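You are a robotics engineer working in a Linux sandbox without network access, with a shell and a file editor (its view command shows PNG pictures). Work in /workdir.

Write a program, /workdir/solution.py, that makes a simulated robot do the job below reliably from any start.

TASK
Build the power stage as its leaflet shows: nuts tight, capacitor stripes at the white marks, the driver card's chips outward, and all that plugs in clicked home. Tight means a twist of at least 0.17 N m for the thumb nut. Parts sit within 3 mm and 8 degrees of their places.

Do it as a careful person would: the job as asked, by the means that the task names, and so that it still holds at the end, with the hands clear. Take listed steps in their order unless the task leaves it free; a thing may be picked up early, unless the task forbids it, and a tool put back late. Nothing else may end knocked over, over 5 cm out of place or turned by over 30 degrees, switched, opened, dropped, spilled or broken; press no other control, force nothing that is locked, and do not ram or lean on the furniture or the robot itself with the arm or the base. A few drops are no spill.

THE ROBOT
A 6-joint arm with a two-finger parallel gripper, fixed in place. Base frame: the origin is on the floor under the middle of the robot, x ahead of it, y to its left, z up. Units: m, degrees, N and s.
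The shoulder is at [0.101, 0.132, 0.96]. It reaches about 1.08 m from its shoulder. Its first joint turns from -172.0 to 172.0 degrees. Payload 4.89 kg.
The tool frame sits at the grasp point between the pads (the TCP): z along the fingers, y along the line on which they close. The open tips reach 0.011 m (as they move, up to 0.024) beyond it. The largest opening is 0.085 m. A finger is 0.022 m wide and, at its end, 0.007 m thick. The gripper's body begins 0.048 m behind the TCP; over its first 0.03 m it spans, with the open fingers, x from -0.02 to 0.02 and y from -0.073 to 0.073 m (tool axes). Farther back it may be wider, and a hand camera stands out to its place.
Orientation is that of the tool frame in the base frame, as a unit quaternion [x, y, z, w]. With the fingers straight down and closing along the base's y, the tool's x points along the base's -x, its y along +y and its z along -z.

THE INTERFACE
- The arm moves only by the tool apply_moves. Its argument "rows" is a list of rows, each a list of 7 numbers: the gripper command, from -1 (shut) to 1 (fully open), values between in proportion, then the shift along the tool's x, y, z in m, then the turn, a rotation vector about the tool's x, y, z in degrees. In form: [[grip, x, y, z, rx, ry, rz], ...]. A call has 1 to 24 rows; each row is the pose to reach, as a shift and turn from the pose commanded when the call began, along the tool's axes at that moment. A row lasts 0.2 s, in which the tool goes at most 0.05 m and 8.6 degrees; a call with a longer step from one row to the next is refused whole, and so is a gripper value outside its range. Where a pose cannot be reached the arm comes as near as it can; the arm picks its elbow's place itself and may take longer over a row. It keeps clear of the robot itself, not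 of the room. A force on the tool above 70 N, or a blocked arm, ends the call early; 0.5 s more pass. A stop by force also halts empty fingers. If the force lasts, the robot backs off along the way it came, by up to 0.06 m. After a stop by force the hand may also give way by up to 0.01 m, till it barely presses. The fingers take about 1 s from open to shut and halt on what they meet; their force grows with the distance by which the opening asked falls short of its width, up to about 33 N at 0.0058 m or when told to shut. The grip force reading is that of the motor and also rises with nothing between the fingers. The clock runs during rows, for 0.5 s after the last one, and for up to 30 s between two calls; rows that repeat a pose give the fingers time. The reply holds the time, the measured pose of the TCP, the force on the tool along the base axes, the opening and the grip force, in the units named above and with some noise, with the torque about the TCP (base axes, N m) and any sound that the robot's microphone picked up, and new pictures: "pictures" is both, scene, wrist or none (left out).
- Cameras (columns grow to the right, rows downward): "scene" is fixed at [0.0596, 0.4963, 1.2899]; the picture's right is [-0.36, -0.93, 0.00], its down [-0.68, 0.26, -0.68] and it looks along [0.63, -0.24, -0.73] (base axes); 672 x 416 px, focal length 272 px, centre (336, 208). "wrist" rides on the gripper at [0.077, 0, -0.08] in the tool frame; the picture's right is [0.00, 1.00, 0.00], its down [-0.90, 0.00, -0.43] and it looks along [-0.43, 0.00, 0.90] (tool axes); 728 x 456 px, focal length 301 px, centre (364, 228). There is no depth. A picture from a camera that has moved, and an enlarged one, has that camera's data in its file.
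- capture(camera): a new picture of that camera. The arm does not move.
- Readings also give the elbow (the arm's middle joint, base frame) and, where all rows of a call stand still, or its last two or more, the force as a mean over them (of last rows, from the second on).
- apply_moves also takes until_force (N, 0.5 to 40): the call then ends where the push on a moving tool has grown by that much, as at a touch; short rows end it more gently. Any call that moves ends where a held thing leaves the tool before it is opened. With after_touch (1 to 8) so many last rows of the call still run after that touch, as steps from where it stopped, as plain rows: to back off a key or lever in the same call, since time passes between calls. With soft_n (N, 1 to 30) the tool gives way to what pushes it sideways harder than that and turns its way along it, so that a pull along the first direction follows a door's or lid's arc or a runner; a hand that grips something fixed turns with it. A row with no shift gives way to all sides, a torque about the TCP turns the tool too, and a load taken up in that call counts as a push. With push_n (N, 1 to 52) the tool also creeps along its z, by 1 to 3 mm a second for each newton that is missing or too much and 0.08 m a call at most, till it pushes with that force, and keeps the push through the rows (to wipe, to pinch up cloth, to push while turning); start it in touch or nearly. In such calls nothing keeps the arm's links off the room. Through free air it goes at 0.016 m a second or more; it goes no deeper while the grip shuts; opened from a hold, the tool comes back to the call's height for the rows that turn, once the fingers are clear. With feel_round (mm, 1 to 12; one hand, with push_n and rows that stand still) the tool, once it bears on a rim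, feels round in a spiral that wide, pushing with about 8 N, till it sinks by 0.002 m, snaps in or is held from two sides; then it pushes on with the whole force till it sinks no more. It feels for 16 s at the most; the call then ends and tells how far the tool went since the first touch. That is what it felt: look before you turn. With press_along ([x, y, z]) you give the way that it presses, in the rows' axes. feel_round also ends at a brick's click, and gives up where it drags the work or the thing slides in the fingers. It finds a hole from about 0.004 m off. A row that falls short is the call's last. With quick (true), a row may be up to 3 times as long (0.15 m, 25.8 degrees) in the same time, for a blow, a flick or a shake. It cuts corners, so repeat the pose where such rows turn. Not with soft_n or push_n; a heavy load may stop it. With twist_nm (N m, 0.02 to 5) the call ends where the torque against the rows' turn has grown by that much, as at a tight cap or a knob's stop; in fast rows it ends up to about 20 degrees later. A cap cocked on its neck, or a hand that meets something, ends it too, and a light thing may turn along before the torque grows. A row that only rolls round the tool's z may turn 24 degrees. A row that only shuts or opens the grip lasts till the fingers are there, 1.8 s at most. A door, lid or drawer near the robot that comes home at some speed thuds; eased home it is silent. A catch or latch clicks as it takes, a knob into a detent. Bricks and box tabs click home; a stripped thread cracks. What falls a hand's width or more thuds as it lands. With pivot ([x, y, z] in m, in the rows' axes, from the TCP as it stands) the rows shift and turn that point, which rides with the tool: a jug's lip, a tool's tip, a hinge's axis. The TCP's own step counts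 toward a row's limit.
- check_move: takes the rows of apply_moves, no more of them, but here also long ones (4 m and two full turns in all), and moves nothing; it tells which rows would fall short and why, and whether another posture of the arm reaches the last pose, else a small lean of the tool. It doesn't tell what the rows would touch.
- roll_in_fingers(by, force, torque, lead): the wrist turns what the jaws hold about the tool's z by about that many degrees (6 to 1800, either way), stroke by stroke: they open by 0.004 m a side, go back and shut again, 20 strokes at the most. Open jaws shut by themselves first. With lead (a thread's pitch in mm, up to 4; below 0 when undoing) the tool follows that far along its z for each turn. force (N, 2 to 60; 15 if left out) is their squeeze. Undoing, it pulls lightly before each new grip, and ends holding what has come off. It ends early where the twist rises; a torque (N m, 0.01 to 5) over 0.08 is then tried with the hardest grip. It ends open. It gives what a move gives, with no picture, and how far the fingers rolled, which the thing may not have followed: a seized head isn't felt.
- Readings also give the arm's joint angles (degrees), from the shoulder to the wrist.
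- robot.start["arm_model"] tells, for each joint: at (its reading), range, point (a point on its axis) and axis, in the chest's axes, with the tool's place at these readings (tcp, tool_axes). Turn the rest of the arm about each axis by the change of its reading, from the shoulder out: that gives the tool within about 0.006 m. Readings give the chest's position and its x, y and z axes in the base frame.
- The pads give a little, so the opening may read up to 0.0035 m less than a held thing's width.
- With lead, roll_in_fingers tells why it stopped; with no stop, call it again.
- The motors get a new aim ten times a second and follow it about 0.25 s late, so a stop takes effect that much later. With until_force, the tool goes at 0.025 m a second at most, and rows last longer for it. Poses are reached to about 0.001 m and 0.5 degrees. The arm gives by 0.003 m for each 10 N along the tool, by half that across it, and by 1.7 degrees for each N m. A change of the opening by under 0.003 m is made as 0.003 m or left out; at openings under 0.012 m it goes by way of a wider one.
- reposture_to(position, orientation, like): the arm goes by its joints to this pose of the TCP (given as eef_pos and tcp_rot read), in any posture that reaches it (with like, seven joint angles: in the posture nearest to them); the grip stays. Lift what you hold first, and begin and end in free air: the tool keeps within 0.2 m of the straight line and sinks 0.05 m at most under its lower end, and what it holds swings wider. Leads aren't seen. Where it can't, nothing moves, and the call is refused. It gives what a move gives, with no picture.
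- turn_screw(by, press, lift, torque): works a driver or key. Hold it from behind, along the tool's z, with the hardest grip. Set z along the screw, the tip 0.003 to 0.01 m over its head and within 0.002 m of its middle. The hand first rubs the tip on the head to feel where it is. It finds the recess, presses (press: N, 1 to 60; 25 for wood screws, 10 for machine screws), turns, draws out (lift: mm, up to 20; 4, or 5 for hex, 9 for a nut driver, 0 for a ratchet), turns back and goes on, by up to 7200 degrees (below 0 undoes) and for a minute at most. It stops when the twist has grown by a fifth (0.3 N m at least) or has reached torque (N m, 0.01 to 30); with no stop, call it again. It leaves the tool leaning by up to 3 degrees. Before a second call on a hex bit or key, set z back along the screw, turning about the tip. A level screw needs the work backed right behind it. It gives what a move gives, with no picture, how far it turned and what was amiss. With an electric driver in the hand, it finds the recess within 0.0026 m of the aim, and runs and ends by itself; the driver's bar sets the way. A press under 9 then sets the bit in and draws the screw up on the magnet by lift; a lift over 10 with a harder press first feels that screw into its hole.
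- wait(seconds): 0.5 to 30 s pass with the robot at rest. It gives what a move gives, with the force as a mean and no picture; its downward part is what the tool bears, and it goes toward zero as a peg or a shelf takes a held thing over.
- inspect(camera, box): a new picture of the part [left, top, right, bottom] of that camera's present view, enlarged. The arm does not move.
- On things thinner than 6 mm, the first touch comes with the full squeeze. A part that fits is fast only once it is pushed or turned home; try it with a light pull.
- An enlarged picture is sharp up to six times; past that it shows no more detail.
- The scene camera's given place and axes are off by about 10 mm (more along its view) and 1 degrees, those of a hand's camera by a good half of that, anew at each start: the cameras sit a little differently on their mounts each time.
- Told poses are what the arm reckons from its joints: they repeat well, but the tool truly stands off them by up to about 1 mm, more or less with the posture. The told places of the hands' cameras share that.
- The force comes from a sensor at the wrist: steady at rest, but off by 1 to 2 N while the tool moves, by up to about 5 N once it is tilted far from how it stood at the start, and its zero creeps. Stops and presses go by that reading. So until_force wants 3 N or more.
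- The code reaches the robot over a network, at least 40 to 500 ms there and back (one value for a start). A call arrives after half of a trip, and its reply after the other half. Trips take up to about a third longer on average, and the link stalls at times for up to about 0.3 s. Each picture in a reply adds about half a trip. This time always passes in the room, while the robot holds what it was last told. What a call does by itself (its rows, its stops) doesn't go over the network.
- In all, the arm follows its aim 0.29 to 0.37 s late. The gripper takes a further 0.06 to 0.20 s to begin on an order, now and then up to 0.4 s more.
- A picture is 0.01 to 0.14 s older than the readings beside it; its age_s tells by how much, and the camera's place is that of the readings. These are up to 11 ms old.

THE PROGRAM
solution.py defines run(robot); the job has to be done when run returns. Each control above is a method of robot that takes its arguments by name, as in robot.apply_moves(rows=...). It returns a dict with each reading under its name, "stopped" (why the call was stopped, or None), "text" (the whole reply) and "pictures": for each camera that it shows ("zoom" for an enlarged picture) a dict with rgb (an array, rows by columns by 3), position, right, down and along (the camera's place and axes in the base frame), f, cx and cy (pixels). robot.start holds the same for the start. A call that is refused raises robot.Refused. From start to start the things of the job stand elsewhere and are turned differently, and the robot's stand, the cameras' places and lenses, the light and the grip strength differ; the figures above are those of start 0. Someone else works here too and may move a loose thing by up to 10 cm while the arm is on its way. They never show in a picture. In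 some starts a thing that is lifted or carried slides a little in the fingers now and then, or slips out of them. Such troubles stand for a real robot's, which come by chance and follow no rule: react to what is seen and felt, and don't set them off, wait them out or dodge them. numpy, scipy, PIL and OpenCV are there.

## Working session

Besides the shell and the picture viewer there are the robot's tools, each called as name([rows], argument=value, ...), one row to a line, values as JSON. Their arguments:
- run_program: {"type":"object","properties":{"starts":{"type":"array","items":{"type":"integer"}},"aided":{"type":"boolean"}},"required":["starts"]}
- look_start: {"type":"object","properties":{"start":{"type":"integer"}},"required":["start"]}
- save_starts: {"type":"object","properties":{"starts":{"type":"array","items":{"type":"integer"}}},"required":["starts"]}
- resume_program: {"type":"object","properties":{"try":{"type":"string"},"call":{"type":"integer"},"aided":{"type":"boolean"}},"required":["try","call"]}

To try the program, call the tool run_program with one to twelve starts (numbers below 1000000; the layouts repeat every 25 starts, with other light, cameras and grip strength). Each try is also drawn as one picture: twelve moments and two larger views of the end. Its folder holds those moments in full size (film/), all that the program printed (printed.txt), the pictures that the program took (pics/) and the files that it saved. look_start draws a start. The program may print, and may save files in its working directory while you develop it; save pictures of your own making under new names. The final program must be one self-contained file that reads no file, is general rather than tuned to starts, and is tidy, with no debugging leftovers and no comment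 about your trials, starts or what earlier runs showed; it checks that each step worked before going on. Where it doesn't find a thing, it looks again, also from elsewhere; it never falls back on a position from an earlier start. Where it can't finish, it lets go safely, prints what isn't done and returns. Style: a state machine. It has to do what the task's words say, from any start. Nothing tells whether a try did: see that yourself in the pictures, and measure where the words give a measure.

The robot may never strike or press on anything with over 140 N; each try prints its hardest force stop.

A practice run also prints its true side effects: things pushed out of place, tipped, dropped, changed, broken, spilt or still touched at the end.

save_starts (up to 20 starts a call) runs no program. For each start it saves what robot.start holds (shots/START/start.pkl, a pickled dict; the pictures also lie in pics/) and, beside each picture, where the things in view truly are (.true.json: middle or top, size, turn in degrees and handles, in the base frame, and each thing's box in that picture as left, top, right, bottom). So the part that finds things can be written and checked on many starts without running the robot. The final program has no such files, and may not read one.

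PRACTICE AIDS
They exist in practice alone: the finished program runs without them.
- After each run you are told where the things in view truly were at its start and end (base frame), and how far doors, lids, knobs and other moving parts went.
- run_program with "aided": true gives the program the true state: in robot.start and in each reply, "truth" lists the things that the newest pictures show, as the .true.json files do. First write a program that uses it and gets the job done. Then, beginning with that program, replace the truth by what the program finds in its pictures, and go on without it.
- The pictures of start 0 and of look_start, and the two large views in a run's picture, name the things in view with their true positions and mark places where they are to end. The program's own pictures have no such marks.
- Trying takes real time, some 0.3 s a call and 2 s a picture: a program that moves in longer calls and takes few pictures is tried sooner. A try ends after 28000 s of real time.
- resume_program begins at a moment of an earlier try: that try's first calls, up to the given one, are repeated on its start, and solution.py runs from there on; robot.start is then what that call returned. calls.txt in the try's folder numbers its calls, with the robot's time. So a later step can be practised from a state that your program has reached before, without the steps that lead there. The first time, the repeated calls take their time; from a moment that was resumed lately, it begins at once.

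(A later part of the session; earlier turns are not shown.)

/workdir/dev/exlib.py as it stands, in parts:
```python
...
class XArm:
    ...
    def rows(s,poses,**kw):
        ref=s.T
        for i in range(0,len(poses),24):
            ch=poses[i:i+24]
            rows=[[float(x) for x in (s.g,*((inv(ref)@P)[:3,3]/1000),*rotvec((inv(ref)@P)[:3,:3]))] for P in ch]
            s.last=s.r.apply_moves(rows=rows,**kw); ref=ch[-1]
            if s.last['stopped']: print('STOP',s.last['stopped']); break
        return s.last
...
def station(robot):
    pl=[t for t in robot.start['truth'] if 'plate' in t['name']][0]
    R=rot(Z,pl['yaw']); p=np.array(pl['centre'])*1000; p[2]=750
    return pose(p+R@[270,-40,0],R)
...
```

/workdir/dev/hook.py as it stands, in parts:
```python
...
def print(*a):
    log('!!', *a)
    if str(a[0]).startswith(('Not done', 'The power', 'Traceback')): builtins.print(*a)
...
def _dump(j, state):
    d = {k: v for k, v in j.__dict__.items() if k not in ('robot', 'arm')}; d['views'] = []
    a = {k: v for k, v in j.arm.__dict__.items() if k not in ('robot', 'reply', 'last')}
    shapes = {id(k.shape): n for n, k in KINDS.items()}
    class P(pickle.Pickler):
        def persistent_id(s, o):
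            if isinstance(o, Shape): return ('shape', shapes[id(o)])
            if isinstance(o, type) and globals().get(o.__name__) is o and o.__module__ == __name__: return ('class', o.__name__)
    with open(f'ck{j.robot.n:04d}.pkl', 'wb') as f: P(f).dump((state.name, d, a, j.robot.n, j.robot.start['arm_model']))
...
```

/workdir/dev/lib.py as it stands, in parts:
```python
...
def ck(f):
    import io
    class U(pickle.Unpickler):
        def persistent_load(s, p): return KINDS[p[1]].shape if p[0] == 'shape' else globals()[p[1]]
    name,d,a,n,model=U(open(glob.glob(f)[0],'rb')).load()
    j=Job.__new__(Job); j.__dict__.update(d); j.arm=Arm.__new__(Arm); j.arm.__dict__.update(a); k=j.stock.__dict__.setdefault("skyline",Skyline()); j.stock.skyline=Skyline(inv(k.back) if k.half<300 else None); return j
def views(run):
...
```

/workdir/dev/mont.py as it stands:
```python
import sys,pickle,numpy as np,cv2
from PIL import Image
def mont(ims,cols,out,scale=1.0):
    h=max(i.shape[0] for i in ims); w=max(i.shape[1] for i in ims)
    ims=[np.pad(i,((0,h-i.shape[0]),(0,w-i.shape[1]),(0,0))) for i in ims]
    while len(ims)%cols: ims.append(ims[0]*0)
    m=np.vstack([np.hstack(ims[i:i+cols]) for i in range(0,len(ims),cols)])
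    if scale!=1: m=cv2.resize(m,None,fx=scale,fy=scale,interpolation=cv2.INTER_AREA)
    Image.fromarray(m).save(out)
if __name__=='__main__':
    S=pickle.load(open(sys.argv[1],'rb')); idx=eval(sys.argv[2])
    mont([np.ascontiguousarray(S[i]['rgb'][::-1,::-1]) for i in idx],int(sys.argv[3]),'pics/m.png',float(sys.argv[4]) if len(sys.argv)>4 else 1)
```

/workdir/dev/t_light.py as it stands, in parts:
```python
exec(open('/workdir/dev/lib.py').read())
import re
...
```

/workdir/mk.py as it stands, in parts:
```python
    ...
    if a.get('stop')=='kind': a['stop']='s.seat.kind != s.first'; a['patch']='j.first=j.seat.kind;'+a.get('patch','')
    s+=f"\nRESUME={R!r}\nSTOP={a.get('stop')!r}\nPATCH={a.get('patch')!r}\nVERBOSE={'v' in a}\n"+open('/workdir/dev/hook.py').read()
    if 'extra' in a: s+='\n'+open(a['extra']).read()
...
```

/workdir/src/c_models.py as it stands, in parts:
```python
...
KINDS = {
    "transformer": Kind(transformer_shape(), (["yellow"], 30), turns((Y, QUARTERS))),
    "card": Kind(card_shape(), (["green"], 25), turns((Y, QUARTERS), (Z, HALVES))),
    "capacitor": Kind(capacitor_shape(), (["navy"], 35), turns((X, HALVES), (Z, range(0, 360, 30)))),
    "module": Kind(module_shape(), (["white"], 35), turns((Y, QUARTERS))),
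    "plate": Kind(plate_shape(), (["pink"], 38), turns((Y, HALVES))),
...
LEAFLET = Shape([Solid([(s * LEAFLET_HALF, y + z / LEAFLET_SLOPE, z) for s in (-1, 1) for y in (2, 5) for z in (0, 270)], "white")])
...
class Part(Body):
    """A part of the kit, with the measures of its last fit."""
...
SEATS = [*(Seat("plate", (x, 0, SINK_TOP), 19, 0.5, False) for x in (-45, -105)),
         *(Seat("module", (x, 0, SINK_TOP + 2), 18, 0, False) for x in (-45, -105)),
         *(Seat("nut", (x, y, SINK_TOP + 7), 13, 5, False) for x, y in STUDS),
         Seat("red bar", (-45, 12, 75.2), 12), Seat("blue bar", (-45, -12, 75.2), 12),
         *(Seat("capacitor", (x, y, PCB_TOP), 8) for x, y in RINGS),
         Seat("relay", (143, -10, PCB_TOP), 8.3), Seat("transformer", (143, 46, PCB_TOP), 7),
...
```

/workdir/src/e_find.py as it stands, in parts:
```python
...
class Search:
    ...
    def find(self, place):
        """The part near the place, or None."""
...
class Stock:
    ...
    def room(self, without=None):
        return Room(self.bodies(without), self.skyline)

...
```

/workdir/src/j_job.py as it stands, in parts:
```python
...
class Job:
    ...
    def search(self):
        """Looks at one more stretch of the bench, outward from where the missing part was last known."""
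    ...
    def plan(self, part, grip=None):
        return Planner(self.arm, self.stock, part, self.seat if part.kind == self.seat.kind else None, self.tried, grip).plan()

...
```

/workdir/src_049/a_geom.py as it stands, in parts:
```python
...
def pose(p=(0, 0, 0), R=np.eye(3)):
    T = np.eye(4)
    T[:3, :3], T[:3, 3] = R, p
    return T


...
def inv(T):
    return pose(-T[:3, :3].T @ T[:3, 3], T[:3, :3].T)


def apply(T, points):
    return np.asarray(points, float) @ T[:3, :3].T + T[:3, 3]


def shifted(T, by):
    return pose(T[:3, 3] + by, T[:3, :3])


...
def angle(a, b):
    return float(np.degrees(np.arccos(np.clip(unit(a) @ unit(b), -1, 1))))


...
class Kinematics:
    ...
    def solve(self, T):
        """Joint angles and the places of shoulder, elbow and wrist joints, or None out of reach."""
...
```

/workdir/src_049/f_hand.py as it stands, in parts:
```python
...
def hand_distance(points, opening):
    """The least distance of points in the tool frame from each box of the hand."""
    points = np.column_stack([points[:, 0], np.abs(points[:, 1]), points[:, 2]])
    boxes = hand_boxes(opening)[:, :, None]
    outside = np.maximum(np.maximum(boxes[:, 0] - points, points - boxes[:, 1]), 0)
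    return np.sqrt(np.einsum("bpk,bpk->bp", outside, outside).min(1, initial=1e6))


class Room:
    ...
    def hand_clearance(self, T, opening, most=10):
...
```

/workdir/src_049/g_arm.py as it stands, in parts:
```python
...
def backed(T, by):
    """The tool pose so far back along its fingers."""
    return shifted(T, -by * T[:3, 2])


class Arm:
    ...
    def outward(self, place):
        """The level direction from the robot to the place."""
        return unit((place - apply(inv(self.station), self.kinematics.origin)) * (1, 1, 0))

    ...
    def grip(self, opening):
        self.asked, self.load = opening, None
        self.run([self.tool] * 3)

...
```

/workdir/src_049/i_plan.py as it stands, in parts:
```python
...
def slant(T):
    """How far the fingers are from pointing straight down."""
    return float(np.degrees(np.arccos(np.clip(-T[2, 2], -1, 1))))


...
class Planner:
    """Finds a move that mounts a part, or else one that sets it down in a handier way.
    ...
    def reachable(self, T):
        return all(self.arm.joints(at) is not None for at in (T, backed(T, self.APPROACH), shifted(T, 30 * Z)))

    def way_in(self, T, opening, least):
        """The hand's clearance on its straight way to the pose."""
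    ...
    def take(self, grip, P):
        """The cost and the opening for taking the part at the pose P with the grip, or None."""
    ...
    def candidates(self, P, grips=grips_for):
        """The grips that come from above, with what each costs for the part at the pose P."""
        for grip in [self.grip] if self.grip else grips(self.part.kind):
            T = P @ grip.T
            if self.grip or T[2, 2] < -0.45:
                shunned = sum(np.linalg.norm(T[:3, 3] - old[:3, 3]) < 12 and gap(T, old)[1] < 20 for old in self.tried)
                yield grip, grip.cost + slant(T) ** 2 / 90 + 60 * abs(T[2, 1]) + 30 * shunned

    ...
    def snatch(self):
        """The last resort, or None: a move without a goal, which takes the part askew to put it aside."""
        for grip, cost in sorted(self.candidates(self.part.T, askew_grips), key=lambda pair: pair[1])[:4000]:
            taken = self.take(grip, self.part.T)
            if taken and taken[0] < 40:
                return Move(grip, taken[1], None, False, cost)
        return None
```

```bash
cd /workdir && python3 - <<'E'
import re
s=open('dev/hook.py').read()
s=s.replace("shapes = {id(k.shape): n for n, k in KINDS.items()}","shapes = {id(k.shape): n for n, k in KINDS.items()}; shapes[id(LEAFLET)] = 'LEAFLET'")
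s=s.replace("def persistent_load(s, p): return KINDS[p[1]].shape if p[0] == 'shape' else globals()[p[1]]","def persistent_load(s, p): return KINDS[p[1]].shape if p[0] == 'shape' and p[1] in KINDS else globals()[p[1]]")
open('dev/hook.py','w').write(s)
s=open('dev/lib.py').read()
s=s.replace("def persistent_load(s, p): return KINDS[p[1]].shape if p[0] == 'shape' else globals()[p[1]]","def persistent_load(s, p): return KINDS[p[1]].shape if p[0] == 'shape' and p[1] in KINDS else globals()[p[1]]")
open('dev/lib.py','w').write(s)
E
cat src/g_arm.py; sed -n 484,520p runs/054_start67/log.txt | cut -c1-300
```

```text
# ---------------------------------------------------------------- the arm

class Trouble(Exception):
    """A step did not work."""


def line(A, B, step=45.0):
    """Poses on the straight way from A to B, without A."""
    far, turn = gap(A, B)
    count = int(np.ceil(max(far / step, turn / 7.5, 1e-6)))
    return [blend(A, B, (k + 1) / count) for k in range(count)]


def backed(T, by):
    """The tool pose so far back along its fingers."""
    return shifted(T, -by * T[:3, 2])


class Arm:
    """The robot, driven in the station frame."""

    def __init__(self, robot):
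        self.robot, self.reply, self.kinematics = robot, robot.start, Kinematics(robot.start)
        self.station, self.mount = np.eye(4), np.eye(4)
        self.camera = inv(self.tool) @ View(robot.start["pictures"]["wrist"]).told
        self.asked, self.load, self.clicked = OPEN, None, False

    @property
    def tool(self):
        told = pose(np.array(self.reply["eef_pos"]) * 1000, Rotation.from_quat(self.reply["tcp_rot"]).as_matrix())
        return inv(self.station) @ told

    @property
    def opening(self):
        return float(np.clip(round(self.reply["grip_width"] * 1000), 0, OPEN))

    @property
    def force(self):
        return self.station[:3, :3].T @ self.reply["contact_force"]

    def outward(self, place):
        """The level direction from the robot to the place."""
        return unit((place - apply(inv(self.station), self.kinematics.origin)) * (1, 1, 0))

    def joints(self, T, spare=1.0):
        """The joint angles for a tool pose; None where the arm would be at its limits or the wrist among things."""
        solved = self.kinematics.solve(self.station @ T)
        if solved is None:
            return None
        q, wrist = solved[0], apply(inv(self.station), solved[1][1:]) + (0, 55, -55)
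        margins = np.array([3, 3, 14, 3, 3, 5]) * spare
        limits = self.kinematics.limits
        if (q < limits[:, 0] + margins).any() or (q > limits[:, 1] - margins).any() or abs(q[4] - 90) > 72 - 6 * spare:
            return None
        return q if (wrist[:, 2] > Skyline()(wrist)).all() else None

    def note(self, reply):
        """Takes in a reply. Load is the width of what the fingers should be holding."""
        self.reply = reply
        self.clicked |= any(sound in str(reply.get("heard")) for sound in ("snap", "click"))
        if self.load and self.opening < max(self.load - 5, self.load / 2):
            self.load = None
            raise Trouble("the part slipped in the fingers")

    def run(self, poses, **options):
        """Goes through the poses; returns why the robot stopped early, or None."""
        start, grip = self.tool, float(np.clip(2 * self.asked / OPEN - 1, -1, 1))
        for first in range(0, len(poses), 24):
            steps = [inv(start) @ T for T in poses[first:first + 24]]
            rows = [[grip, *(step[:3, 3] / 1000).tolist(), *rotvec(step[:3, :3]).tolist()] for step in steps]
            self.note(self.robot.apply_moves(rows=rows, **options))
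            if self.reply["stopped"]:
                return self.reply["stopped"]
            start = start @ steps[-1]
            if not options and gap(self.tool, start)[0] > 25:
                return "it fell short"
        return None

    def follow(self, poses):
        stopped = self.run(poses)
        if stopped:
            raise Trouble(f"the arm was stopped: {stopped}")

    def move(self, T, step=20.0):
        self.follow(line(self.tool, T, step))

    def settle(self, T, tries=3):
        """Comes down onto the pose, again if need be, so that the joints lag as they will in a descent from there."""
        for _ in range(tries):
            above = shifted(T, 6 * Z)
            self.follow(line(self.tool, above, 12) + [above, shifted(T, 3 * Z), T, T])
            far, turn = gap(self.tool, T)
            if far < 0.3 and turn < 0.3:
                break

    def feel(self, T, force, step=4.0):
        """Moves toward the pose until the push has grown by the force; tells whether something was met."""
        return bool(self.run(line(self.tool, T, step), until_force=force))

    def push(self, force):
        """Presses straight down with the force, and eases off again."""
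        T = shifted(self.tool, -(0.55 * force + 6) * Z)
        if not self.feel(T, force, 1.5):
            self.move(shifted(self.tool, (self.tool[2, 3] - T[2, 3]) * Z))

    def work_in(self, force):
        """Pushes straight down, feeling round for the way in."""
        self.run([self.tool] * 2, push_n=force, feel_round=3, press_along=(-self.tool[2, :3]).tolist())

    def grip(self, opening):
        self.asked, self.load = opening, None
        self.run([self.tool] * 3)

    def leg(self, A, B, curved):
        """Poses from A to B, turning by the joints and on a straight line unless curved; None if out of reach."""
        ends = [self.kinematics.solve(self.station @ T) for T in (A, B)]
        if None in ends:
            return None
        first, last = ends[0][0], ends[1][0]
        count = int(max(gap(A, B)[0] / 45, gap(A, B)[1] / 8)) + 1
        while True:
            shares = np.arange(1, count + 1) / count
            poses = [inv(self.station) @ self.kinematics.forward(first + (last - first) * s) for s in shares]
            if not curved:
                poses = [pose(A[:3, 3] + (B[:3, 3] - A[:3, 3]) * s, T[:3, :3]) for s, T in zip(shares, poses)]
            far, turn = np.max([gap(*pair) for pair in zip([A] + poses, poses)], axis=0)
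            if far < 47 and turn < 8.2:
                return poses if all(self.joints(T, 0.3) is not None for T in poses) else None
            count = int(count * max(far / 46, turn / 8.1)) + 1

    def raised(self, T, height):
        """The pose lifted to the height, and drawn in toward the robot as far as its reach demands."""
        lifted = shifted(T, Z * max(height - T[2, 3], 0))
        for inward in range(0, 121, 15):
            drawn = shifted(lifted, -inward * self.outward(T[:3, 3]))
            if self.joints(drawn, 0.6) is not None:
                return drawn
        return lifted

    def route(self, goal, room, held=None):
        """The lowest clear way to the goal: up, across and down. Held is a body in the tool frame."""
        def clear(T):
            return room.hand_clearance(T, self.opening, 20) >= 20 and \
                (held is None or room.body_clearance(Body(held.shape, T @ held.T), 27) >= 27)

        start = self.tool
        for height in (0, 70, 100, 130, 160, 200, 250, 320):
            A, B = self.raised(start, height), self.raised(goal, height)
            for curved in (False, True) if clear(B) else ():
                across = self.leg(A, B, curved)
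                if across and (clear(A) or height > 150) and all(map(clear, across[::-1])):
                    up = line(start, A, 35) + [A] if gap(start, A)[0] > 0.1 else []
                    return up + across + [B] + (line(B, goal, 30) if gap(B, goal)[0] > 0.1 else [])
        raise Trouble("no clear way for the arm")

    def travel(self, goal, room, held=None):
        self.follow(self.route(goal, room, held))

    def aim(self, target, toward, slant, distance, row):
        """The tool pose from which the target shows in that row of the picture, seen looking in a level direction."""
        along = toward * np.sin(np.radians(slant)) - Z * np.cos(np.radians(slant))
        view = pose(target - distance * along, frame(toward + Z * np.tan(np.radians(slant)), along))
        return view @ pose(R=rot(X, -np.degrees(np.arctan((228 - row) / 301)))) @ inv(self.camera @ self.mount)

    def picture(self, zoom, row, column=364):
        half = np.array([364, 228]) / zoom
        corners = np.round([column - half[0], row - half[1], column + half[0], row + half[1]]).astype(int)
        view = View(self.robot.inspect(camera="wrist", box=corners.tolist())["pictures"]["zoom"])
        view.T = inv(self.station) @ view.told @ self.mount
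        view.hand = [Body(fingers_shape(self.opening), self.tool)]
        return view
   #426 apply_moves {'until_force': 7} p[ 239.23 -105.36   56.7 ] F[0.21 0.21 1.8 ] w49.2  
   #427 apply_moves {'until_force': 7} p[ 239.16 -105.43   51.5 ] F[-0.21  0.78  2.1 ] w49.2  
   w34.0 held [ 0. -0.  0.] r[0. 0. 0.] at [ 239.17 -105.05   25.62]
dump failed 139988739996848
#428 t1660 LIFT capacitor
   #429 apply_moves {'until_force': 10} p[ 239.37 -105.36   73.7 ] F[0.14 0.42 0.9 ] w34.4  
dump failed 139988739996848
#429 t1662 ALIGN capacitor
   sight #431 moved [0.61 0.9  0.04] r[-0.11 -0.   -1.01] e0.80
   offset [-0.03 -0.19  0.3 ]
!! DROP capacitor ('settle', 1) [72. 47. 61.]
!! ALIGN: dropped on purpose
dump failed 139988739996848
#436 t1671 RECOVER capacitor
   #438 apply_moves {'until_force': 15} p[ 72.65  47.7  147.1 ] F[0.21 0.07 1.4 ] w0.0  
dump failed 139988739996848
#438 t1675 CHOOSE capacitor
dump failed 139988739996848
#438 t1675 SEARCH capacitor
    transformer [254. -33.  22.] 93; capacitor [ 239. -177.   17.] 83; capacitor [538. -49.   5.] 88; fan [-401.  -54.   30.] 1; relay [448.  10.   7.] 109; card [141. 174.  31.] 15; capacitor [72. 48. 45.] 1 ['card']
dump failed 139988739996848
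#442 t1681 CHOOSE capacitor
dump failed 139988739996848
#442 t1681 SEARCH capacitor
    transformer [254. -33.  22.] 93; capacitor [ 239. -177.   17.] 83; capacitor [538. -49.   5.] 88; fan [-401.  -54.   30.] 1; relay [448.  10.   7.] 109; card [141. 174.  31.] 15; capacitor [72. 49. 45.] 2 ['card']
dump failed 139988739996848
#446 t1696 CHOOSE capacitor
dump failed 139988739996848
#446 t1696 SEARCH capacitor
    transformer [254. -33.  22.] 93; capacitor [ 237. -175.   17.] 88; capacitor [538. -49.   5.] 88; fan [-401.  -54.   30.] 1; relay [448.   7.   7.] 96; card [141. 174.  31.] 15; capacitor [72. 48. 46.] 1 ['card']
dump failed 139988739996848
#450 t1705 CHOOSE capacitor
dump failed 139988739996848
#450 t1705 SEARCH capacitor
    transformer [254. -33.  22.] 94; capacitor [ 237. -175.   17.] 88; capacitor [541. -50.   5.] 90; fan [-401.  -54.   30.] 1; relay [454.  11.   1.] 91; capacitor [72. 48. 46.] 1; card [310.  60.  26.] 6 []
dump failed 139988739996848
#454 t1713 CHOOSE capacitor
```

```bash
cd /workdir && cat src/c_models.py; cat ov.py
```

```text
# ---------------------------------------------------------------- the kit
# The station frame has its origin on the kitting board under the middle of the chassis,
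# x along the chassis from the fan to the transformer, y toward the leaflet and z up.
# Each part's frame has its origin in the middle of its underside.

BOARD_HEIGHT = 750.0
TABLE_TOP, TABLE_EDGE, BASE_TOP, SINK_TOP, PCB_TOP, STUD_TOP = -10.0, -250.0, 6.0, 46.0, 18.0, 66.0
LEAFLET_HALF, LEAFLET_SLOPE = 212.0, 2.2
PEGS = [(x, -150) for x in (-170, -120, -70, -20)]
STUDS = [(x, y) for y in (40, -40) for x in (-45, -105)]
RINGS = [(72, y) for y in (48, 0, -48)]


def socket(at, inner, walls, top, colour):
    (x, y), (a, b), (c, d), zs = at, inner, walls, (PCB_TOP, top)
    return [box((x + s * a, x + s * (a + c)), (y - b - d, y + b + d), zs, colour, 0.6) for s in (-1, 1)] + \
           [box((x - a - 1, x + a + 1), (y + s * b, y + s * (b + d)), zs, colour, 0.6) for s in (-1, 1)]


def chassis_shape():
    solids = [box(190, 82, (0, BASE_TOP - 0.4), "metal"), box((-145, -5), 56, (5, SINK_TOP), "metal"),
              box((2.3, 186), 78, (16, PCB_TOP), "green")]
    solids += [lathe([(2.45, SINK_TOP), (2.45, STUD_TOP - 1.5), (1.5, STUD_TOP)], "metal", at, 12) for at in STUDS]
    for y, colour in ((12, "red"), (-12, "blue")):
        solids += [lathe([(7.6, PCB_TOP), (7.6, 74.2), (6.7, 75.2)], colour, (15, y), 6),
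                   lathe([(2.4, 75), (2.4, 85), (1.2, 87)], "brass", (15, y), 12)]
    solids += [box((94.1, 101.7), (y - 7.5, y + 7.5), (PCB_TOP, PCB_TOP + 0.7), "white") for _, y in RINGS]
    solids += socket((143, -10), (14.4, 11.4), (3.4, 3.4), 26.3, "white")
    solids += socket((143, -58), (30.5, 1.4), (4.4, 4.4), 28.3, "white")
    for s in (-1, 1):
        solids += [box((143 + s * 28.7, 143 + s * 31.5), (19.5, 72.5), (PCB_TOP, 25), "black", 0.6),
                   box((-181, -149), (s * 30.8, s * 33.7), (5, 38), "metal", 0.6)]
        for t in (-1, 1):
            solids += [box((143 + s * 14.3, 143 + s * 29), (46 + t * 23.7, 46 + t * 26.5), (PCB_TOP, 25), "black", 0.6),
                       box((-165 + t * 13.3, -165 + t * 16), (s * 23, s * 31), (5, 38), "metal", 0.6)]
    rims = [row for at in RINGS for radius in (18, 20.8) for row in circle((*at, 26), radius, 36)]
    return Shape(solids, rims, 3.0)


def bench_shape():
    solids = [box(430, (-200, 130), (TABLE_TOP, 0), "board"), box(750, (TABLE_EDGE, 450), (-40, TABLE_TOP), "table"),
              box((-60, 60), (104, 122), (0, 0.3), "other"), box((275, 345), (58, 72), (0, 10), "black")]
    solids += [lathe([(2.2, 0), (2.2, 12.5)], "metal", at, 8) for at in PEGS]
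    solids += [box((x - 3.5, x + 3.5), (y - 9.5, y + 9.5), (0, 6), "black") for x in (70, 160) for y in (-125, -170)]
    solids += [box((x - 11, x + 11), (y - 3, y + 3), (0, 7.8), "black") for x in (-344, -272) for y in (12, 68)]
    return Shape(solids)


def plate_shape():
    return Shape([box(19, 50, (0, 2), "pink")], circle((0, 40, 2), 3.1) + circle((0, -40, 2), 3.1))


def module_shape():
    solids = [box(17, 47, (0, 5), "metal"), box(16.5, 31, (5, 24), "white", 1.2)]
    for y in (-12, 12):
        solids += [box(8, (y - 6.8, y + 6.8), (24, 27.2), "metal", 0.7),
                   lathe([(2.35, 27), (2.35, 36.2), (1.2, 38.2)], "brass", (0, y), 12)]
    return Shape(solids, circle((0, 40, 5), 3.1) + circle((0, -40, 5), 3.1))


def nut_shape():
    return Shape([lathe([(5.4, 0), (5.4, 30)], "brass"), lathe([(5.05, 40.9), (5.05, 41.2)], "brass"),
                  lathe([(11, 30), (11.85, 30.8), (11.85, 40.2), (11, 41)], "black")], step=1.5)


def bar_shape(colour):
    return Shape([box(71, 7, (0, 3), "copper")] + [box((x - 12, x + 12), 7, (3, 20.2), colour, 2) for x in (-30, 30)],
                 sum((circle((x, 0, 3), 3.1) for x in (-60, 0, 60)), []))


def capacitor_shape():
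    return Shape([lathe([(16.3, 0), (17.5, 1.2), (17.5, 48.8), (16.3, 50)], "navy"), lathe([(13.55, 49.9), (13.55, 50.2)], "metal"),
                  box((17, 17.7), 4.2, (1.7, 49.5), "white"), box((8.3, 17.3), 4.15, (50, 50.55), "white")])


def relay_shape():
    corners = [(i * (14 - c), j * (11 - c), z) for c, z in ((1.2, 0), (0, 1.2), (0, 30)) for i in (-1, 1) for j in (-1, 1)]
    return Shape([Solid(corners, "orange"), box(10.5, 7.2, (30, 30.35), "orange")], step=1.5)


def transformer_shape():
    return Shape([box(28, 23, (0, 7), "black"), box(27.7, 10, (7, 55.8), "black", 1), box(18.3, 21, (16.7, 46.3), "yellow", 5)])


def card_shape():
    solids = [box(30, 1, (0, 52), "green"), box(27.2, 1.1, (0.5, 7.7), "brass")]
    solids += [box(xs, (-1, -4), (33, 45.5), "black", 0.7) for xs in ((-26, 0), (8, 24))]
    solids += [box((x - 6.1, x + 6.1), (-1, -4), (15.4, 28.2), colour, 0.8) for x, colour in ((-19, "yellow"), (0, "red"), (19, "yellow"))]
    return Shape(solids)


def fan_shape():
    faces = [pose((0, 0, 30), rot(Y, turn)) for turn in (90, -90)]
    hubs = [lathe([(7, 12.4), (7, 12.6)], "white").moved(T) for T in faces]
    rims = [np.r_[apply(T, row[:3]), (row[3:].reshape(3, 3) @ T[:3, :3].T).ravel()] for T in faces for row in circle((0, 0, 12.5), 27.2, 40)]
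    return Shape([box(12.5, 30, (0, 60), "black"), *hubs], rims)


@dataclass
class Kind:
    shape: Shape
    mark: tuple             # colours by which it is spotted, and the width of that patch
    lookalikes: np.ndarray  # turns about its middle after which it looks much the same


def turns(*pairs):
    """All products of turns about the given axes by the given angles."""
    products = [np.eye(3)]
    for axis, angles in pairs:
        products = [R @ rot(axis, a) for R in products for a in angles]
    return np.array(products)


HALVES, QUARTERS = (0, 180), (0, 90, 180, 270)
KINDS = {
    "transformer": Kind(transformer_shape(), (["yellow"], 30), turns((Y, QUARTERS))),
    "card": Kind(card_shape(), (["green"], 25), turns((Y, QUARTERS), (Z, HALVES))),
    "capacitor": Kind(capacitor_shape(), (["navy"], 35), turns((X, HALVES), (Z, range(0, 360, 30)))),
    "module": Kind(module_shape(), (["white"], 35), turns((Y, QUARTERS))),
    "plate": Kind(plate_shape(), (["pink"], 38), turns((Y, HALVES))),
    "red bar": Kind(bar_shape("red"), (["red"], 18), turns((X, QUARTERS))),
    "blue bar": Kind(bar_shape("blue"), (["blue"], 18), turns((X, QUARTERS))),
    "fan": Kind(fan_shape(), (["black"], 40), turns((Y, (0, 90)))),
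    "relay": Kind(relay_shape(), (["orange"], 28), turns((Z, (0, 90)), (X, (0, 90)), (Y, (0, 90)))),
    "nut": Kind(nut_shape(), (["black", "brass"], 22), turns((X, HALVES))),
}
CHASSIS, BENCH = Body(chassis_shape(), np.eye(4)), Body(bench_shape(), np.eye(4))
LEAFLET = Shape([Solid([(s * LEAFLET_HALF, y + z / LEAFLET_SLOPE, z) for s in (-1, 1) for y in (2, 5) for z in (0, 270)], "white")])

# The turns about its middle after which a part does its duty just as well.
SAME = {kind: turns((Z, HALVES)) for kind in KINDS} | {
    "plate": turns((Z, HALVES), (Y, HALVES)), "fan": turns((Z, HALVES), (X, QUARTERS)),
    "nut": turns((Z, range(0, 360, 15))), "capacitor": turns(), "card": turns()}


@lru_cache
def equivalents(kind):
    middle = KINDS[kind].shape.middle
    return [pose(middle, R) @ pose(-middle) for R in SAME[kind]]


class Part(Body):
    """A part of the kit, with the measures of its last fit."""

    def __init__(self, kind, T):
        super().__init__(KINDS[kind].shape, T)
        self.kind = kind
        self.edges = self.colour = self.area = self.score = 0.0
        self.sunk = False

    @property
    def plain(self):
        """Whether the pictures leave no doubt that it is there."""
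        shown = min(self.area / self.shape.least_area, 3)
        coloured = self.colour > 0.5 / max(shown, 1) - 2 * max(self.edges - 0.65, 0)
        return shown > 0.4 and self.edges > 0.52 - 0.04 * shown and coloured and not self.sunk


@dataclass(eq=False)
class Seat:
    kind: str
    place: tuple
    lead: float         # how far above its place the part meets what guides it
    rest: float = 1.5   # how far above its place a light push leaves it
    clicks: bool = True
    part: Part = None
    steps: int = 0


SEATS = [*(Seat("plate", (x, 0, SINK_TOP), 19, 0.5, False) for x in (-45, -105)),
         *(Seat("module", (x, 0, SINK_TOP + 2), 18, 0, False) for x in (-45, -105)),
         *(Seat("nut", (x, y, SINK_TOP + 7), 13, 5, False) for x, y in STUDS),
         Seat("red bar", (-45, 12, 75.2), 12), Seat("blue bar", (-45, -12, 75.2), 12),
         *(Seat("capacitor", (x, y, PCB_TOP), 8) for x, y in RINGS),
         Seat("relay", (143, -10, PCB_TOP), 8.3), Seat("transformer", (143, 46, PCB_TOP), 7),
         Seat("card", (143, -58, PCB_TOP), 10.3), Seat("fan", (-165, 0, BASE_TOP), 32, 0, False)]
"""ov.py run a b ... : o123 overlay, f3 film frame, 123 picture by call number (views.pkl)"""
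exec(open('/workdir/dev/lib.py').read())
r='/workdir/runs/'+sys.argv[1]; ims=[]; V=None
for a in sys.argv[2:]:
    if a.startswith('o'): ims.append(np.array(Image.open(f'{r}/o{int(a[1:]):04d}.jpg')))
    elif a.startswith('f'): ims.append(np.array(Image.open(sorted(glob.glob(f'{r}/film/*'))[int(a[1:])]).convert('RGB')))
    else:
        V=V or views(os.path.basename(r)); n=min(V,key=lambda k:abs(k-int(a)))
        im=np.ascontiguousarray(V[n].rgb[::-1,::-1]); cv2.putText(im,str(n),(5,20),0,.7,(255,255,0),2); ims.append(im)
ims=[cv2.resize(i,(728,456)) for i in ims]
mont(ims,2 if len(ims)<=4 else 3,'/workdir/pics/m.png',(0.8 if len(ims)<=4 else 0.7))
```

```bash
cd /workdir && python3 ov.py 054_start67 442 446 450 454 600 602
```

```text
(no output)
```

View /workdir/pics/m.png

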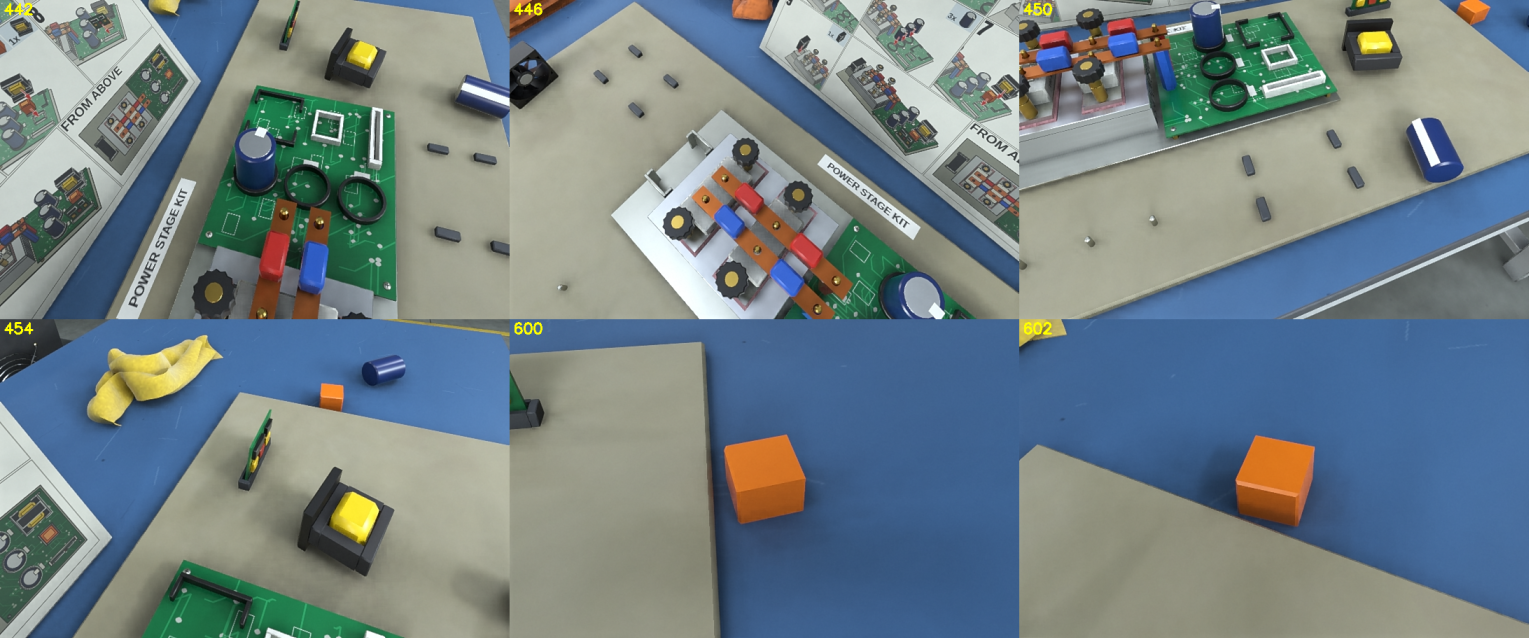

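```bash
cd /workdir && cat > dev/t67.py <<'E'
exec(open('/workdir/dev/lib.py').read())
j=ck('runs/054_start67/ck0010.pkl'); V=views('054_start67'); vs=[V[600],V[602]]
j.stock.mounted=[Part(s.kind,pose(s.place)) for s in SEATS[:13]]
p=j.stock.search('relay',vs).find(np.array([454,11,1.])); j.stock.loose=[p]; j.seat=j.seats[13]; j.part=p
print(p.kind,p.centre,p.T[:3,:3].round(2).tolist(),p.edges)
print('reach',np.linalg.norm((apply(j.arm.station,p.centre)-j.arm.kinematics.origin)[:2]),j.arm.outward(p.centre))
t=time.time(); m=j.plan(p); print(m and (m.grip.hold.width,m.opening,slant(p.T@m.grip.T),slant(m.goal@m.grip.T),m.seated,m.cost,angle(m.goal[:3,2],Z)),time.time()-t)
P=Planner(j.arm,j.stock,p,j.seat); rows=[]
for g,c in P.candidates(p.T):
    T=p.T@g.T
    rows.append((P.reachable(T),round(P.room.hand_clearance(T,g.hold.width),1),round(P.way_in(T,g.hold.width+5,-5),1),g.hold.width,round(slant(T)),round(c),round(hand_distance(apply(inv(g.T),p.shape.cloud),g.hold.width+5).min(),1),P.take(g,p.T)))
for r in sorted([r for r in rows if r[6]>0.5],key=lambda r:-min(r[1:3]))[:25]: print(r)
t=time.time(); m=Planner(j.arm,j.stock,p,None,j.tried).snatch(); print('snatch',m and (m.grip.hold.width,m.grip.hold.centre,m.opening,slant(p.T@m.grip.T),m.cost),time.time()-t)
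E
python3 dev/t67.py; cat src/a_geom.py | sed -n 60,131p
```

```text
relay [453.713  10.133   1.784] [[-0.14, 0.0, 0.99], [0.99, 0.01, 0.14], [-0.01, 1.0, -0.0]] 0.9818183183670044
reach 1020.4048017188612 [ 0.589  0.808 -0.   ]
None 1.2631185054779053
(False, 10, 10.0, 28, 0, 16, np.float64(2.5), None)
(False, 10, 10.0, 28, 0, 16, np.float64(2.5), None)
(False, np.float64(8.3), np.float64(8.6), 28, 10, 18, np.float64(2.5), None)
(False, np.float64(8.3), np.float64(8.6), 28, 10, 18, np.float64(2.5), None)
(False, np.float64(8.2), np.float64(8.5), 28, 10, 18, np.float64(2.5), None)
(False, np.float64(8.2), np.float64(8.5), 28, 10, 18, np.float64(2.5), None)
(False, np.float64(7.6), np.float64(7.9), 28, 0, 8, np.float64(2.5), None)
(False, np.float64(7.6), np.float64(7.9), 28, 0, 8, np.float64(2.5), None)
(False, np.float64(6.5), np.float64(6.8), 28, 20, 21, np.float64(2.5), None)
(False, np.float64(6.5), np.float64(6.8), 28, 20, 21, np.float64(2.5), None)
(False, np.float64(6.4), np.float64(6.7), 28, 20, 21, np.float64(2.5), None)
(False, np.float64(6.4), np.float64(6.7), 28, 20, 21, np.float64(2.5), None)
(False, np.float64(5.8), np.float64(6.2), 28, 10, 10, np.float64(2.5), None)
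(False, np.float64(5.8), np.float64(6.2), 28, 10, 10, np.float64(2.5), None)
(False, np.float64(5.7), np.float64(6.1), 28, 10, 10, np.float64(2.5), None)
(False, np.float64(5.7), np.float64(6.1), 28, 10, 10, np.float64(2.5), None)
(False, np.float64(4.8), np.float64(5.2), 28, 30, 26, np.float64(2.5), None)
(False, np.float64(4.8), np.float64(5.2), 28, 30, 26, np.float64(2.5), None)
(False, np.float64(4.8), np.float64(5.1), 28, 30, 27, np.float64(2.5), None)
(False, np.float64(4.8), np.float64(5.1), 28, 30, 27, np.float64(2.5), None)
(False, np.float64(4.6), np.float64(4.9), 28, 0, 0, np.float64(2.5), None)
(False, np.float64(4.6), np.float64(4.9), 28, 0, 0, np.float64(2.5), None)
(False, np.float64(4.1), np.float64(4.5), 28, 20, 13, np.float64(2.5), None)
(False, np.float64(4.1), np.float64(4.5), 28, 20, 13, np.float64(2.5), None)
(False, np.float64(4.1), np.float64(4.4), 28, 20, 13, np.float64(2.5), None)
snatch None 0.310103178024292
def angle(a, b):
    return float(np.degrees(np.arccos(np.clip(unit(a) @ unit(b), -1, 1))))


def gap(A, B):
    """Distance and turn between two poses."""
    return np.linalg.norm(A[:3, 3] - B[:3, 3]), np.linalg.norm(rotvec(A[:3, :3].T @ B[:3, :3]))


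def heading(v):
    return float(np.degrees(np.arctan2(v[1], v[0])))


def wrap(a):
    return (a + 180) % 360 - 180


def blend(A, B, share):
    turn = rotvec(A[:3, :3].T @ B[:3, :3])
    return pose(A[:3, 3] + share * (B[:3, 3] - A[:3, 3]), A[:3, :3] @ twist(np.r_[0, 0, 0, turn * share])[:3, :3])


# ---------------------------------------------------------------- kinematics

class Kinematics:
    """Closed-form kinematics of the six-joint arm in its elbow-up, wrist-down posture (base frame)."""

    def __init__(self, start):
        model = start["arm_model"]
        points = np.array(model["point"]) * 1000
        side = np.array(model["axis"][1])
        flat = lambda v: np.linalg.norm(v - (v @ side) * side)
        self.origin = points[0] + np.array(start["chest position"]) * 1000
        self.upper, self.fore = flat(points[3] - points[1]), flat(points[4] - points[3])
        self.offset = (points[6] - points[0]) @ side
        self.link = np.linalg.norm(points[6] - points[5] - ((points[6] - points[5]) @ model["axis"][6]) * np.array(model["axis"][6]))
        self.hand = (np.array(model["tcp"]) * 1000 - points[5]) @ model["axis"][6]
        self.limits = np.delete(np.array(model["range"]), 2, axis=0)

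    def orientation(self, q):
        return rot(Z, q[0]) @ rot(Y, q[1] + q[2] - q[3]) @ rot(X, 90 - q[4]) @ rot(Y, 180) @ rot(Z, q[5])

    def forward(self, q):
        R, plane = self.orientation(q), rot(Z, q[0])
        lean = [rot(Y, a) for a in (q[1], q[1] + q[2], q[1] + q[2] - q[3])]
        wrist = self.upper * lean[0][:, 2] + self.fore * lean[1][:, 2] + self.link * lean[2][:, 0] + self.offset * Y
        return pose(self.origin + plane @ wrist + self.hand * R[:, 2], R)

    def solve(self, T):
        """Joint angles and the places of shoulder, elbow and wrist joints, or None out of reach."""
        tool = T[:3, 2]
        wrist = T[:3, 3] - self.hand * tool - self.origin
        radius = np.hypot(wrist[0], wrist[1])
        if radius < self.offset + 100:
            return None
        pan = np.arctan2(wrist[1], wrist[0]) - np.arcsin(self.offset / radius)
        out, side = np.array([np.cos(pan), np.sin(pan), 0]), np.array([-np.sin(pan), np.cos(pan), 0])
        link = unit((tool @ out) * Z - tool[2] * out)
        bend = wrist - self.link * link
        r, h = bend @ out, bend[2]
        cosine = (r * r + h * h - self.upper ** 2 - self.fore ** 2) / (2 * self.upper * self.fore)
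        if abs(cosine) >= 1:
            return None
        elbow = np.arccos(cosine)
        lift = np.arctan2(r, h) - np.arctan2(self.fore * np.sin(elbow), self.upper + self.fore * cosine)
        pitch = np.arctan2(-link[2], link @ out)
        across = np.array([link[1] * tool[2] - link[2] * tool[1], link[2] * tool[0] - link[0] * tool[2],
                           link[0] * tool[1] - link[1] * tool[0]])
        roll = np.arctan2(T[:3, 0] @ across, -(T[:3, 0] @ link))
        q = np.degrees([pan, lift, elbow, lift + elbow - pitch, np.arccos(np.clip(tool @ side, -1, 1)), roll])
        knee = self.upper * (np.sin(lift) * out + np.cos(lift) * Z)
        return q, self.origin + np.array([knee, bend - self.offset * side, bend, wrist])
```

```bash
cd /workdir && cat >> dev/t67.py <<'E'
print()
K=j.arm.kinematics; print(K.upper,K.fore,K.link,K.hand,K.offset,K.limits.tolist(),K.origin)
for g,c in P.candidates(p.T):
    T=p.T@g.T
    if g.hold.width in(28,30) and T[:3,2]@j.arm.outward(p.centre)>=0 and c-slant(T)**2/90<(9 if g.hold.width==28 else 13) and T[:3,0]@j.arm.outward(p.centre)<0.3:
        q=[K.solve(j.arm.station@a) for a in (T,backed(T,45),shifted(T,30*Z))]
        print(g.hold.width,round(slant(T)),round(c),[None if a is None else a[0].round().tolist() for a in q][::2],P.reachable(T),round(P.room.hand_clearance(T,g.hold.width),1),round(P.way_in(T,g.hold.width+5,-5),1))
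E
python3 dev/t67.py | sed -n '30,$p'
```

```text
424.94385144727386 392.00477009822293 100.06912031667929 242.00892000000005 134.10074999999998 [[-170.0, 170.0], [-95.0, 112.0], [2.0, 164.0], [-66.0, 273.0], [-170.0, 170.0], [-175.0, 175.0]] [ 60.2   0.1 959.9]
28 60 40 [None, [10.0, 97.0, 4.0, 150.0, 130.0, 28.0]] False -40.0 -40.0
28 60 48 [None, [11.0, 94.0, 9.0, 152.0, 130.0, 28.0]] False -38.5 -38.5
28 50 28 [[9.0, 96.0, 3.0, 138.0, 124.0, 33.0], [9.0, 90.0, 11.0, 140.0, 124.0, 33.0]] False -16.6 -16.6
28 50 36 [[9.0, 93.0, 8.0, 141.0, 124.0, 34.0], [9.0, 89.0, 13.0, 141.0, 124.0, 34.0]] False -14.7 -14.7
28 40 18 [None, None] False -0.8 -0.5
28 40 26 [None, None] False 1.5 1.8
28 30 10 [None, None] False 0.1 0.4
28 30 18 [None, None] False 2.7 3.0
28 20 5 [None, None] False 1.3 1.6
28 20 13 [None, None] False 4.1 4.5
28 10 2 [None, None] False 2.8 3.2
28 10 10 [None, None] False 5.8 6.2
30 10 5 [None, None] False -0.4 -1.8
30 10 13 [None, None] False 1.2 0.0
30 20 8 [None, None] False -1.7 -1.3
30 20 16 [None, None] False 1.5 0.0
30 30 14 [None, None] False -2.9 -2.5
30 30 22 [None, None] False 0.6 0.0
30 40 22 [[-7.0, 85.0, 16.0, 124.0, 56.0, -53.0], [-7.0, 83.0, 17.0, 122.0, 56.0, -53.0]] True -4.0 -9.4
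30 40 30 [[-7.0, 84.0, 18.0, 124.0, 56.0, -53.0], [-7.0, 82.0, 19.0, 123.0, 56.0, -53.0]] True -0.9 -0.5
30 50 32 [[-9.0, 84.0, 25.0, 138.0, 48.0, -51.0], [-9.0, 81.0, 27.0, 137.0, 48.0, -51.0]] True -5.4 -10.1
30 50 40 [[-9.0, 83.0, 27.0, 139.0, 48.0, -51.0], [-9.0, 80.0, 28.0, 137.0, 48.0, -51.0]] True -2.8 -2.8
30 60 44 [[-10.0, 88.0, 26.0, 150.0, 39.0, -45.0], [-10.0, 84.0, 28.0, 150.0, 39.0, -45.0]] True -29.0 -29.0
30 60 52 [[-10.0, 87.0, 27.0, 151.0, 39.0, -46.0], [-10.0, 83.0, 30.0, 150.0, 39.0, -46.0]] True -27.0 -27.0
```

```bash
cd /workdir && cat dev/t_rand.py; cat dev/ed.py; for r in runs/*/log.txt; do grep -m1 -A1 "SURVEY" $r | tail -1 | cut -c1-700 | sed "s|^|$(dirname $r | sed 's/runs.//') |"; done | grep -v "dump failed" | awk '{split($1,a,"start"); k=a[2]%25; if (NF>30) L[k]=$0} END{for(k=0;k<25;k++) if (k in L) print k, L[k]}' | cut -c1-640
```

```text
"""planner on random resting poses"""
exec(open('/workdir/dev/lib.py').read())
from multiprocessing import Pool
class R: pass
def topple(kind,Rm):
    sh=KINDS[kind].shape; com={'nut':np.array([0,0,24.]),'red bar':np.array([0,0,5.]),'blue bar':np.array([0,0,5.]),'module':np.array([0,0,11.]),'card':np.array([0,-.5,27.])}.get(kind,sh.middle)
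    c=sh.corners-com; d=Rm.T@-Z; d0=d.copy()
    for it in range(1500):
        h=c@d; w=np.exp((h-h.max())/0.05); g=(w@c)/w.sum(); g-=(g@d)*d; d=unit(d-g*(0.0004 if it<1000 else 0.00003))
    a=Rm@d
    return rot(np.cross(a,-Z)+1e-9*X,angle(a,-Z))@Rm
def rest(kind,Rm,xy):
    sh=KINDS[kind].shape; Rm=topple(kind,Rm); p=np.r_[xy,0]-Rm@sh.middle; pts=apply(pose(p,Rm),sh.corners)
    p[2]-=(pts[:,2]-ground_level(pts)).min(); return pose(p,Rm)
def job(a):
    si,seed=a; n=(1,2,4,6,8,9,11,14,18,19)[seed%10]; rng=np.random.default_rng(seed*100+si)
    S,st,th=pickle.load(open(f'runs/009_start{n}/survey.pkl','rb')); k=Stock(); seat=SEATS[si]
    k.loose=[Part(*a) for a in pickle.load(open(f'dev/stock{n}.pkl','rb'))]
    for s in SEATS[:si+1]:
        p=[p for p in k.loose if p.kind==s.kind][0]; k.loose.remove(p); start=p.centre
        if s is not seat: k.mounted.append(Part(s.kind,pose(s.place)))
    r=R(); r.start=pickle.load(open(f'shots/{n}/start.pkl','rb')); arm=Arm(r); arm.station=st; room=k.room()
    for tr in range(200):
        xy=(start+(np.array(seat.place)-start)*rng.random()+rng.normal(0,35,3))[:2]
        p=Part(seat.kind,rest(seat.kind,Rotation.random(random_state=rng.integers(1e9)).as_matrix(),xy))
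        pts=apply(p.T,p.shape.corners)
        if np.ptp(ground_level(pts))==0 and room.body_clearance(p,standing=True)>0.3 and xy[1]>-240 and all(o.distance(p.centre[None])[0]>0 for o in k.mounted): break
    k.loose.append(p); txt=f'{si} {seed} {p.kind} {p.centre.round()}'; tried=[]; t=time.time()
    for it in range(6):
        txt+=f' ({angle(p.T[:3,2],Z):.0f})'
        m=Planner(arm,k,p,seat,tried).plan()
        if not m: return False,txt+' FAIL'
        txt+=f' w{m.grip.hold.width:.0f} {slant(p.T@m.grip.T):.0f}>{slant(m.goal@m.grip.T):.0f} c{m.cost:.0f}'
        if m.seated: return it<3 and time.time()-t<40,txt+f' t{time.time()-t:.0f}'
        tried.append(m.goal@m.grip.T); p.T=rest(p.kind,m.goal[:3,:3],apply(m.goal,p.shape.middle)[:2]); p.T=max((p.T@S for S in equivalents(p.kind)),key=lambda T:round(T[2,2],3))
    return False,txt+' LOOP'
if __name__=='__main__':
    seats=eval(sys.argv[1]); N=eval(sys.argv[2])
    with Pool(2) as P: out=P.map(job,[(s,i) for s in seats for i in N],1)
    print('\n'.join(t for ok,t in out if not ok or len(sys.argv)>3)); print(sum(ok for ok,t in out),len(out))
def sub(f,a,b,n=1):
    f='/workdir/'+f; s=open(f).read(); assert s.count(a)>=1,(f,a); open(f,'w').write(s.replace(a,b) if n==0 else s.replace(a,b,n))
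A,B,C,D,E,F,G,H,I,J=['src/'+n+'.py' for n in 'a_geom b_shapes c_models d_vision e_find f_hand g_arm h_eyes i_plan j_job'.split()]
0 019_start0     transformer [ 471. -133.   13.] 93; card [310.  61.  26.] 2; capacitor [ 327. -191.   19.] 89; capacitor [ 252. -111.   17.] 86; capacitor [405. -33.  18.] 89; module [-264. -110.   20.] 0; module [-373. -157.   19.] 0; plate [-269.   39.   10.] 1; plate [-344.   39.   10.] 1; red bar [ 115. -125.   17.] 1; blue bar [ 115. -170.   17.] 1; fan [-399.  -55.   29.] 1; relay [ 407. -107.   13.] 93; nut [-171. -195.   10.] 77; nut [ -69. -150.   22.] 0; nut [-119. -151.   21.] 1; nut [ -15. -127.   11.] 79 []
1 019_start1     transformer [265. -45.  27.] 1; card [310.  61.  26.] 1; capacitor [ 317. -145.   25.] 1; capacitor [ 238. -197.   16.] 89; capacitor [ 400. -117.   18.] 93; module [-417. -152.   20.] 1; module [-302. -162.   19.] 0; plate [-270.   40.   10.] 1; plate [-345.   40.    9.] 1; red bar [ 115. -125.   16.] 2; blue bar [ 115. -170.   16.] 1; fan [-429.   64.   28.] 1; relay [ 382. -196.   11.] 91; nut [ -24. -119.   10.] 78; nut [-205. -170.    9.] 77; nut [-139. -162.   10.] 78; nut [ -74. -196.    6.] 99 []
4 019_start4     transformer [ 466. -140.   17.] 138; card [310.  62.  26.] 3; capacitor [ 317. -144.   26.] 0; capacitor [241. -68.  19.] 91; capacitor [ 404. -136.   20.] 93; module [-264. -111.   20.] 0; module [-334. -111.   20.] 2; plate [-269.   39.   10.] 1; plate [-344.   39.   10.] 1; red bar [ 116. -125.   16.] 1; blue bar [ 116. -170.   17.] 1; fan [-472. -100.    3.] 88; relay [393. -17.  12.] 90; nut [-119. -151.   21.] 1; nut [-220.  -42.   10.] 78; nut [ -62. -134.   10.] 77; nut [ -31. -189.   10.] 75 []
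5 017_start5     transformer [ 453. -161.   13.] 93; card [310.  61.  27.] 2; capacitor [240. -85.  19.] 88; capacitor [399.  12.  19.] 89; capacitor [306. -69.  19.] 88; module [-244. -141.   20.] 0; module [-338.  -73.   20.] 1; plate [-269.   39.   10.] 1; plate [-344.   39.    9.] 1; red bar [ 116. -126.   18.] 1; blue bar [ 114. -193.   11.] 76; fan [-444. -109.   20.] 90; relay [ 402. -105.   13.] 90; nut [-169. -151.   22.] 0; nut [ -63. -119.   11.] 78; nut [  13. -141.   11.] 78; nut [-111. -113.   11.] 78 []
12 017_start12     transformer [237.  -3.  22.] 93; card [309.  61.  26.] 2; capacitor [ 454. -109.   11.] 75; capacitor [ 314. -172.   19.] 92; capacitor [ 229. -148.   17.] 90; module [-280. -131.   20.] 0; module [-402. -124.   20.] 1; plate [-270.   40.   11.] 0; plate [-345.   40.   11.] 0; red bar [ 115. -125.   17.] 1; blue bar [ 115. -170.   16.] 1; fan [-470.   41.    4.] 88; relay [ 274. -226.    4.] 176; nut [  -9. -177.   11.] 80; nut [ -24. -134.   10.] 78; nut [-213. -183.   11.] 79; nut [ -86. -117.   10.] 76 []
```

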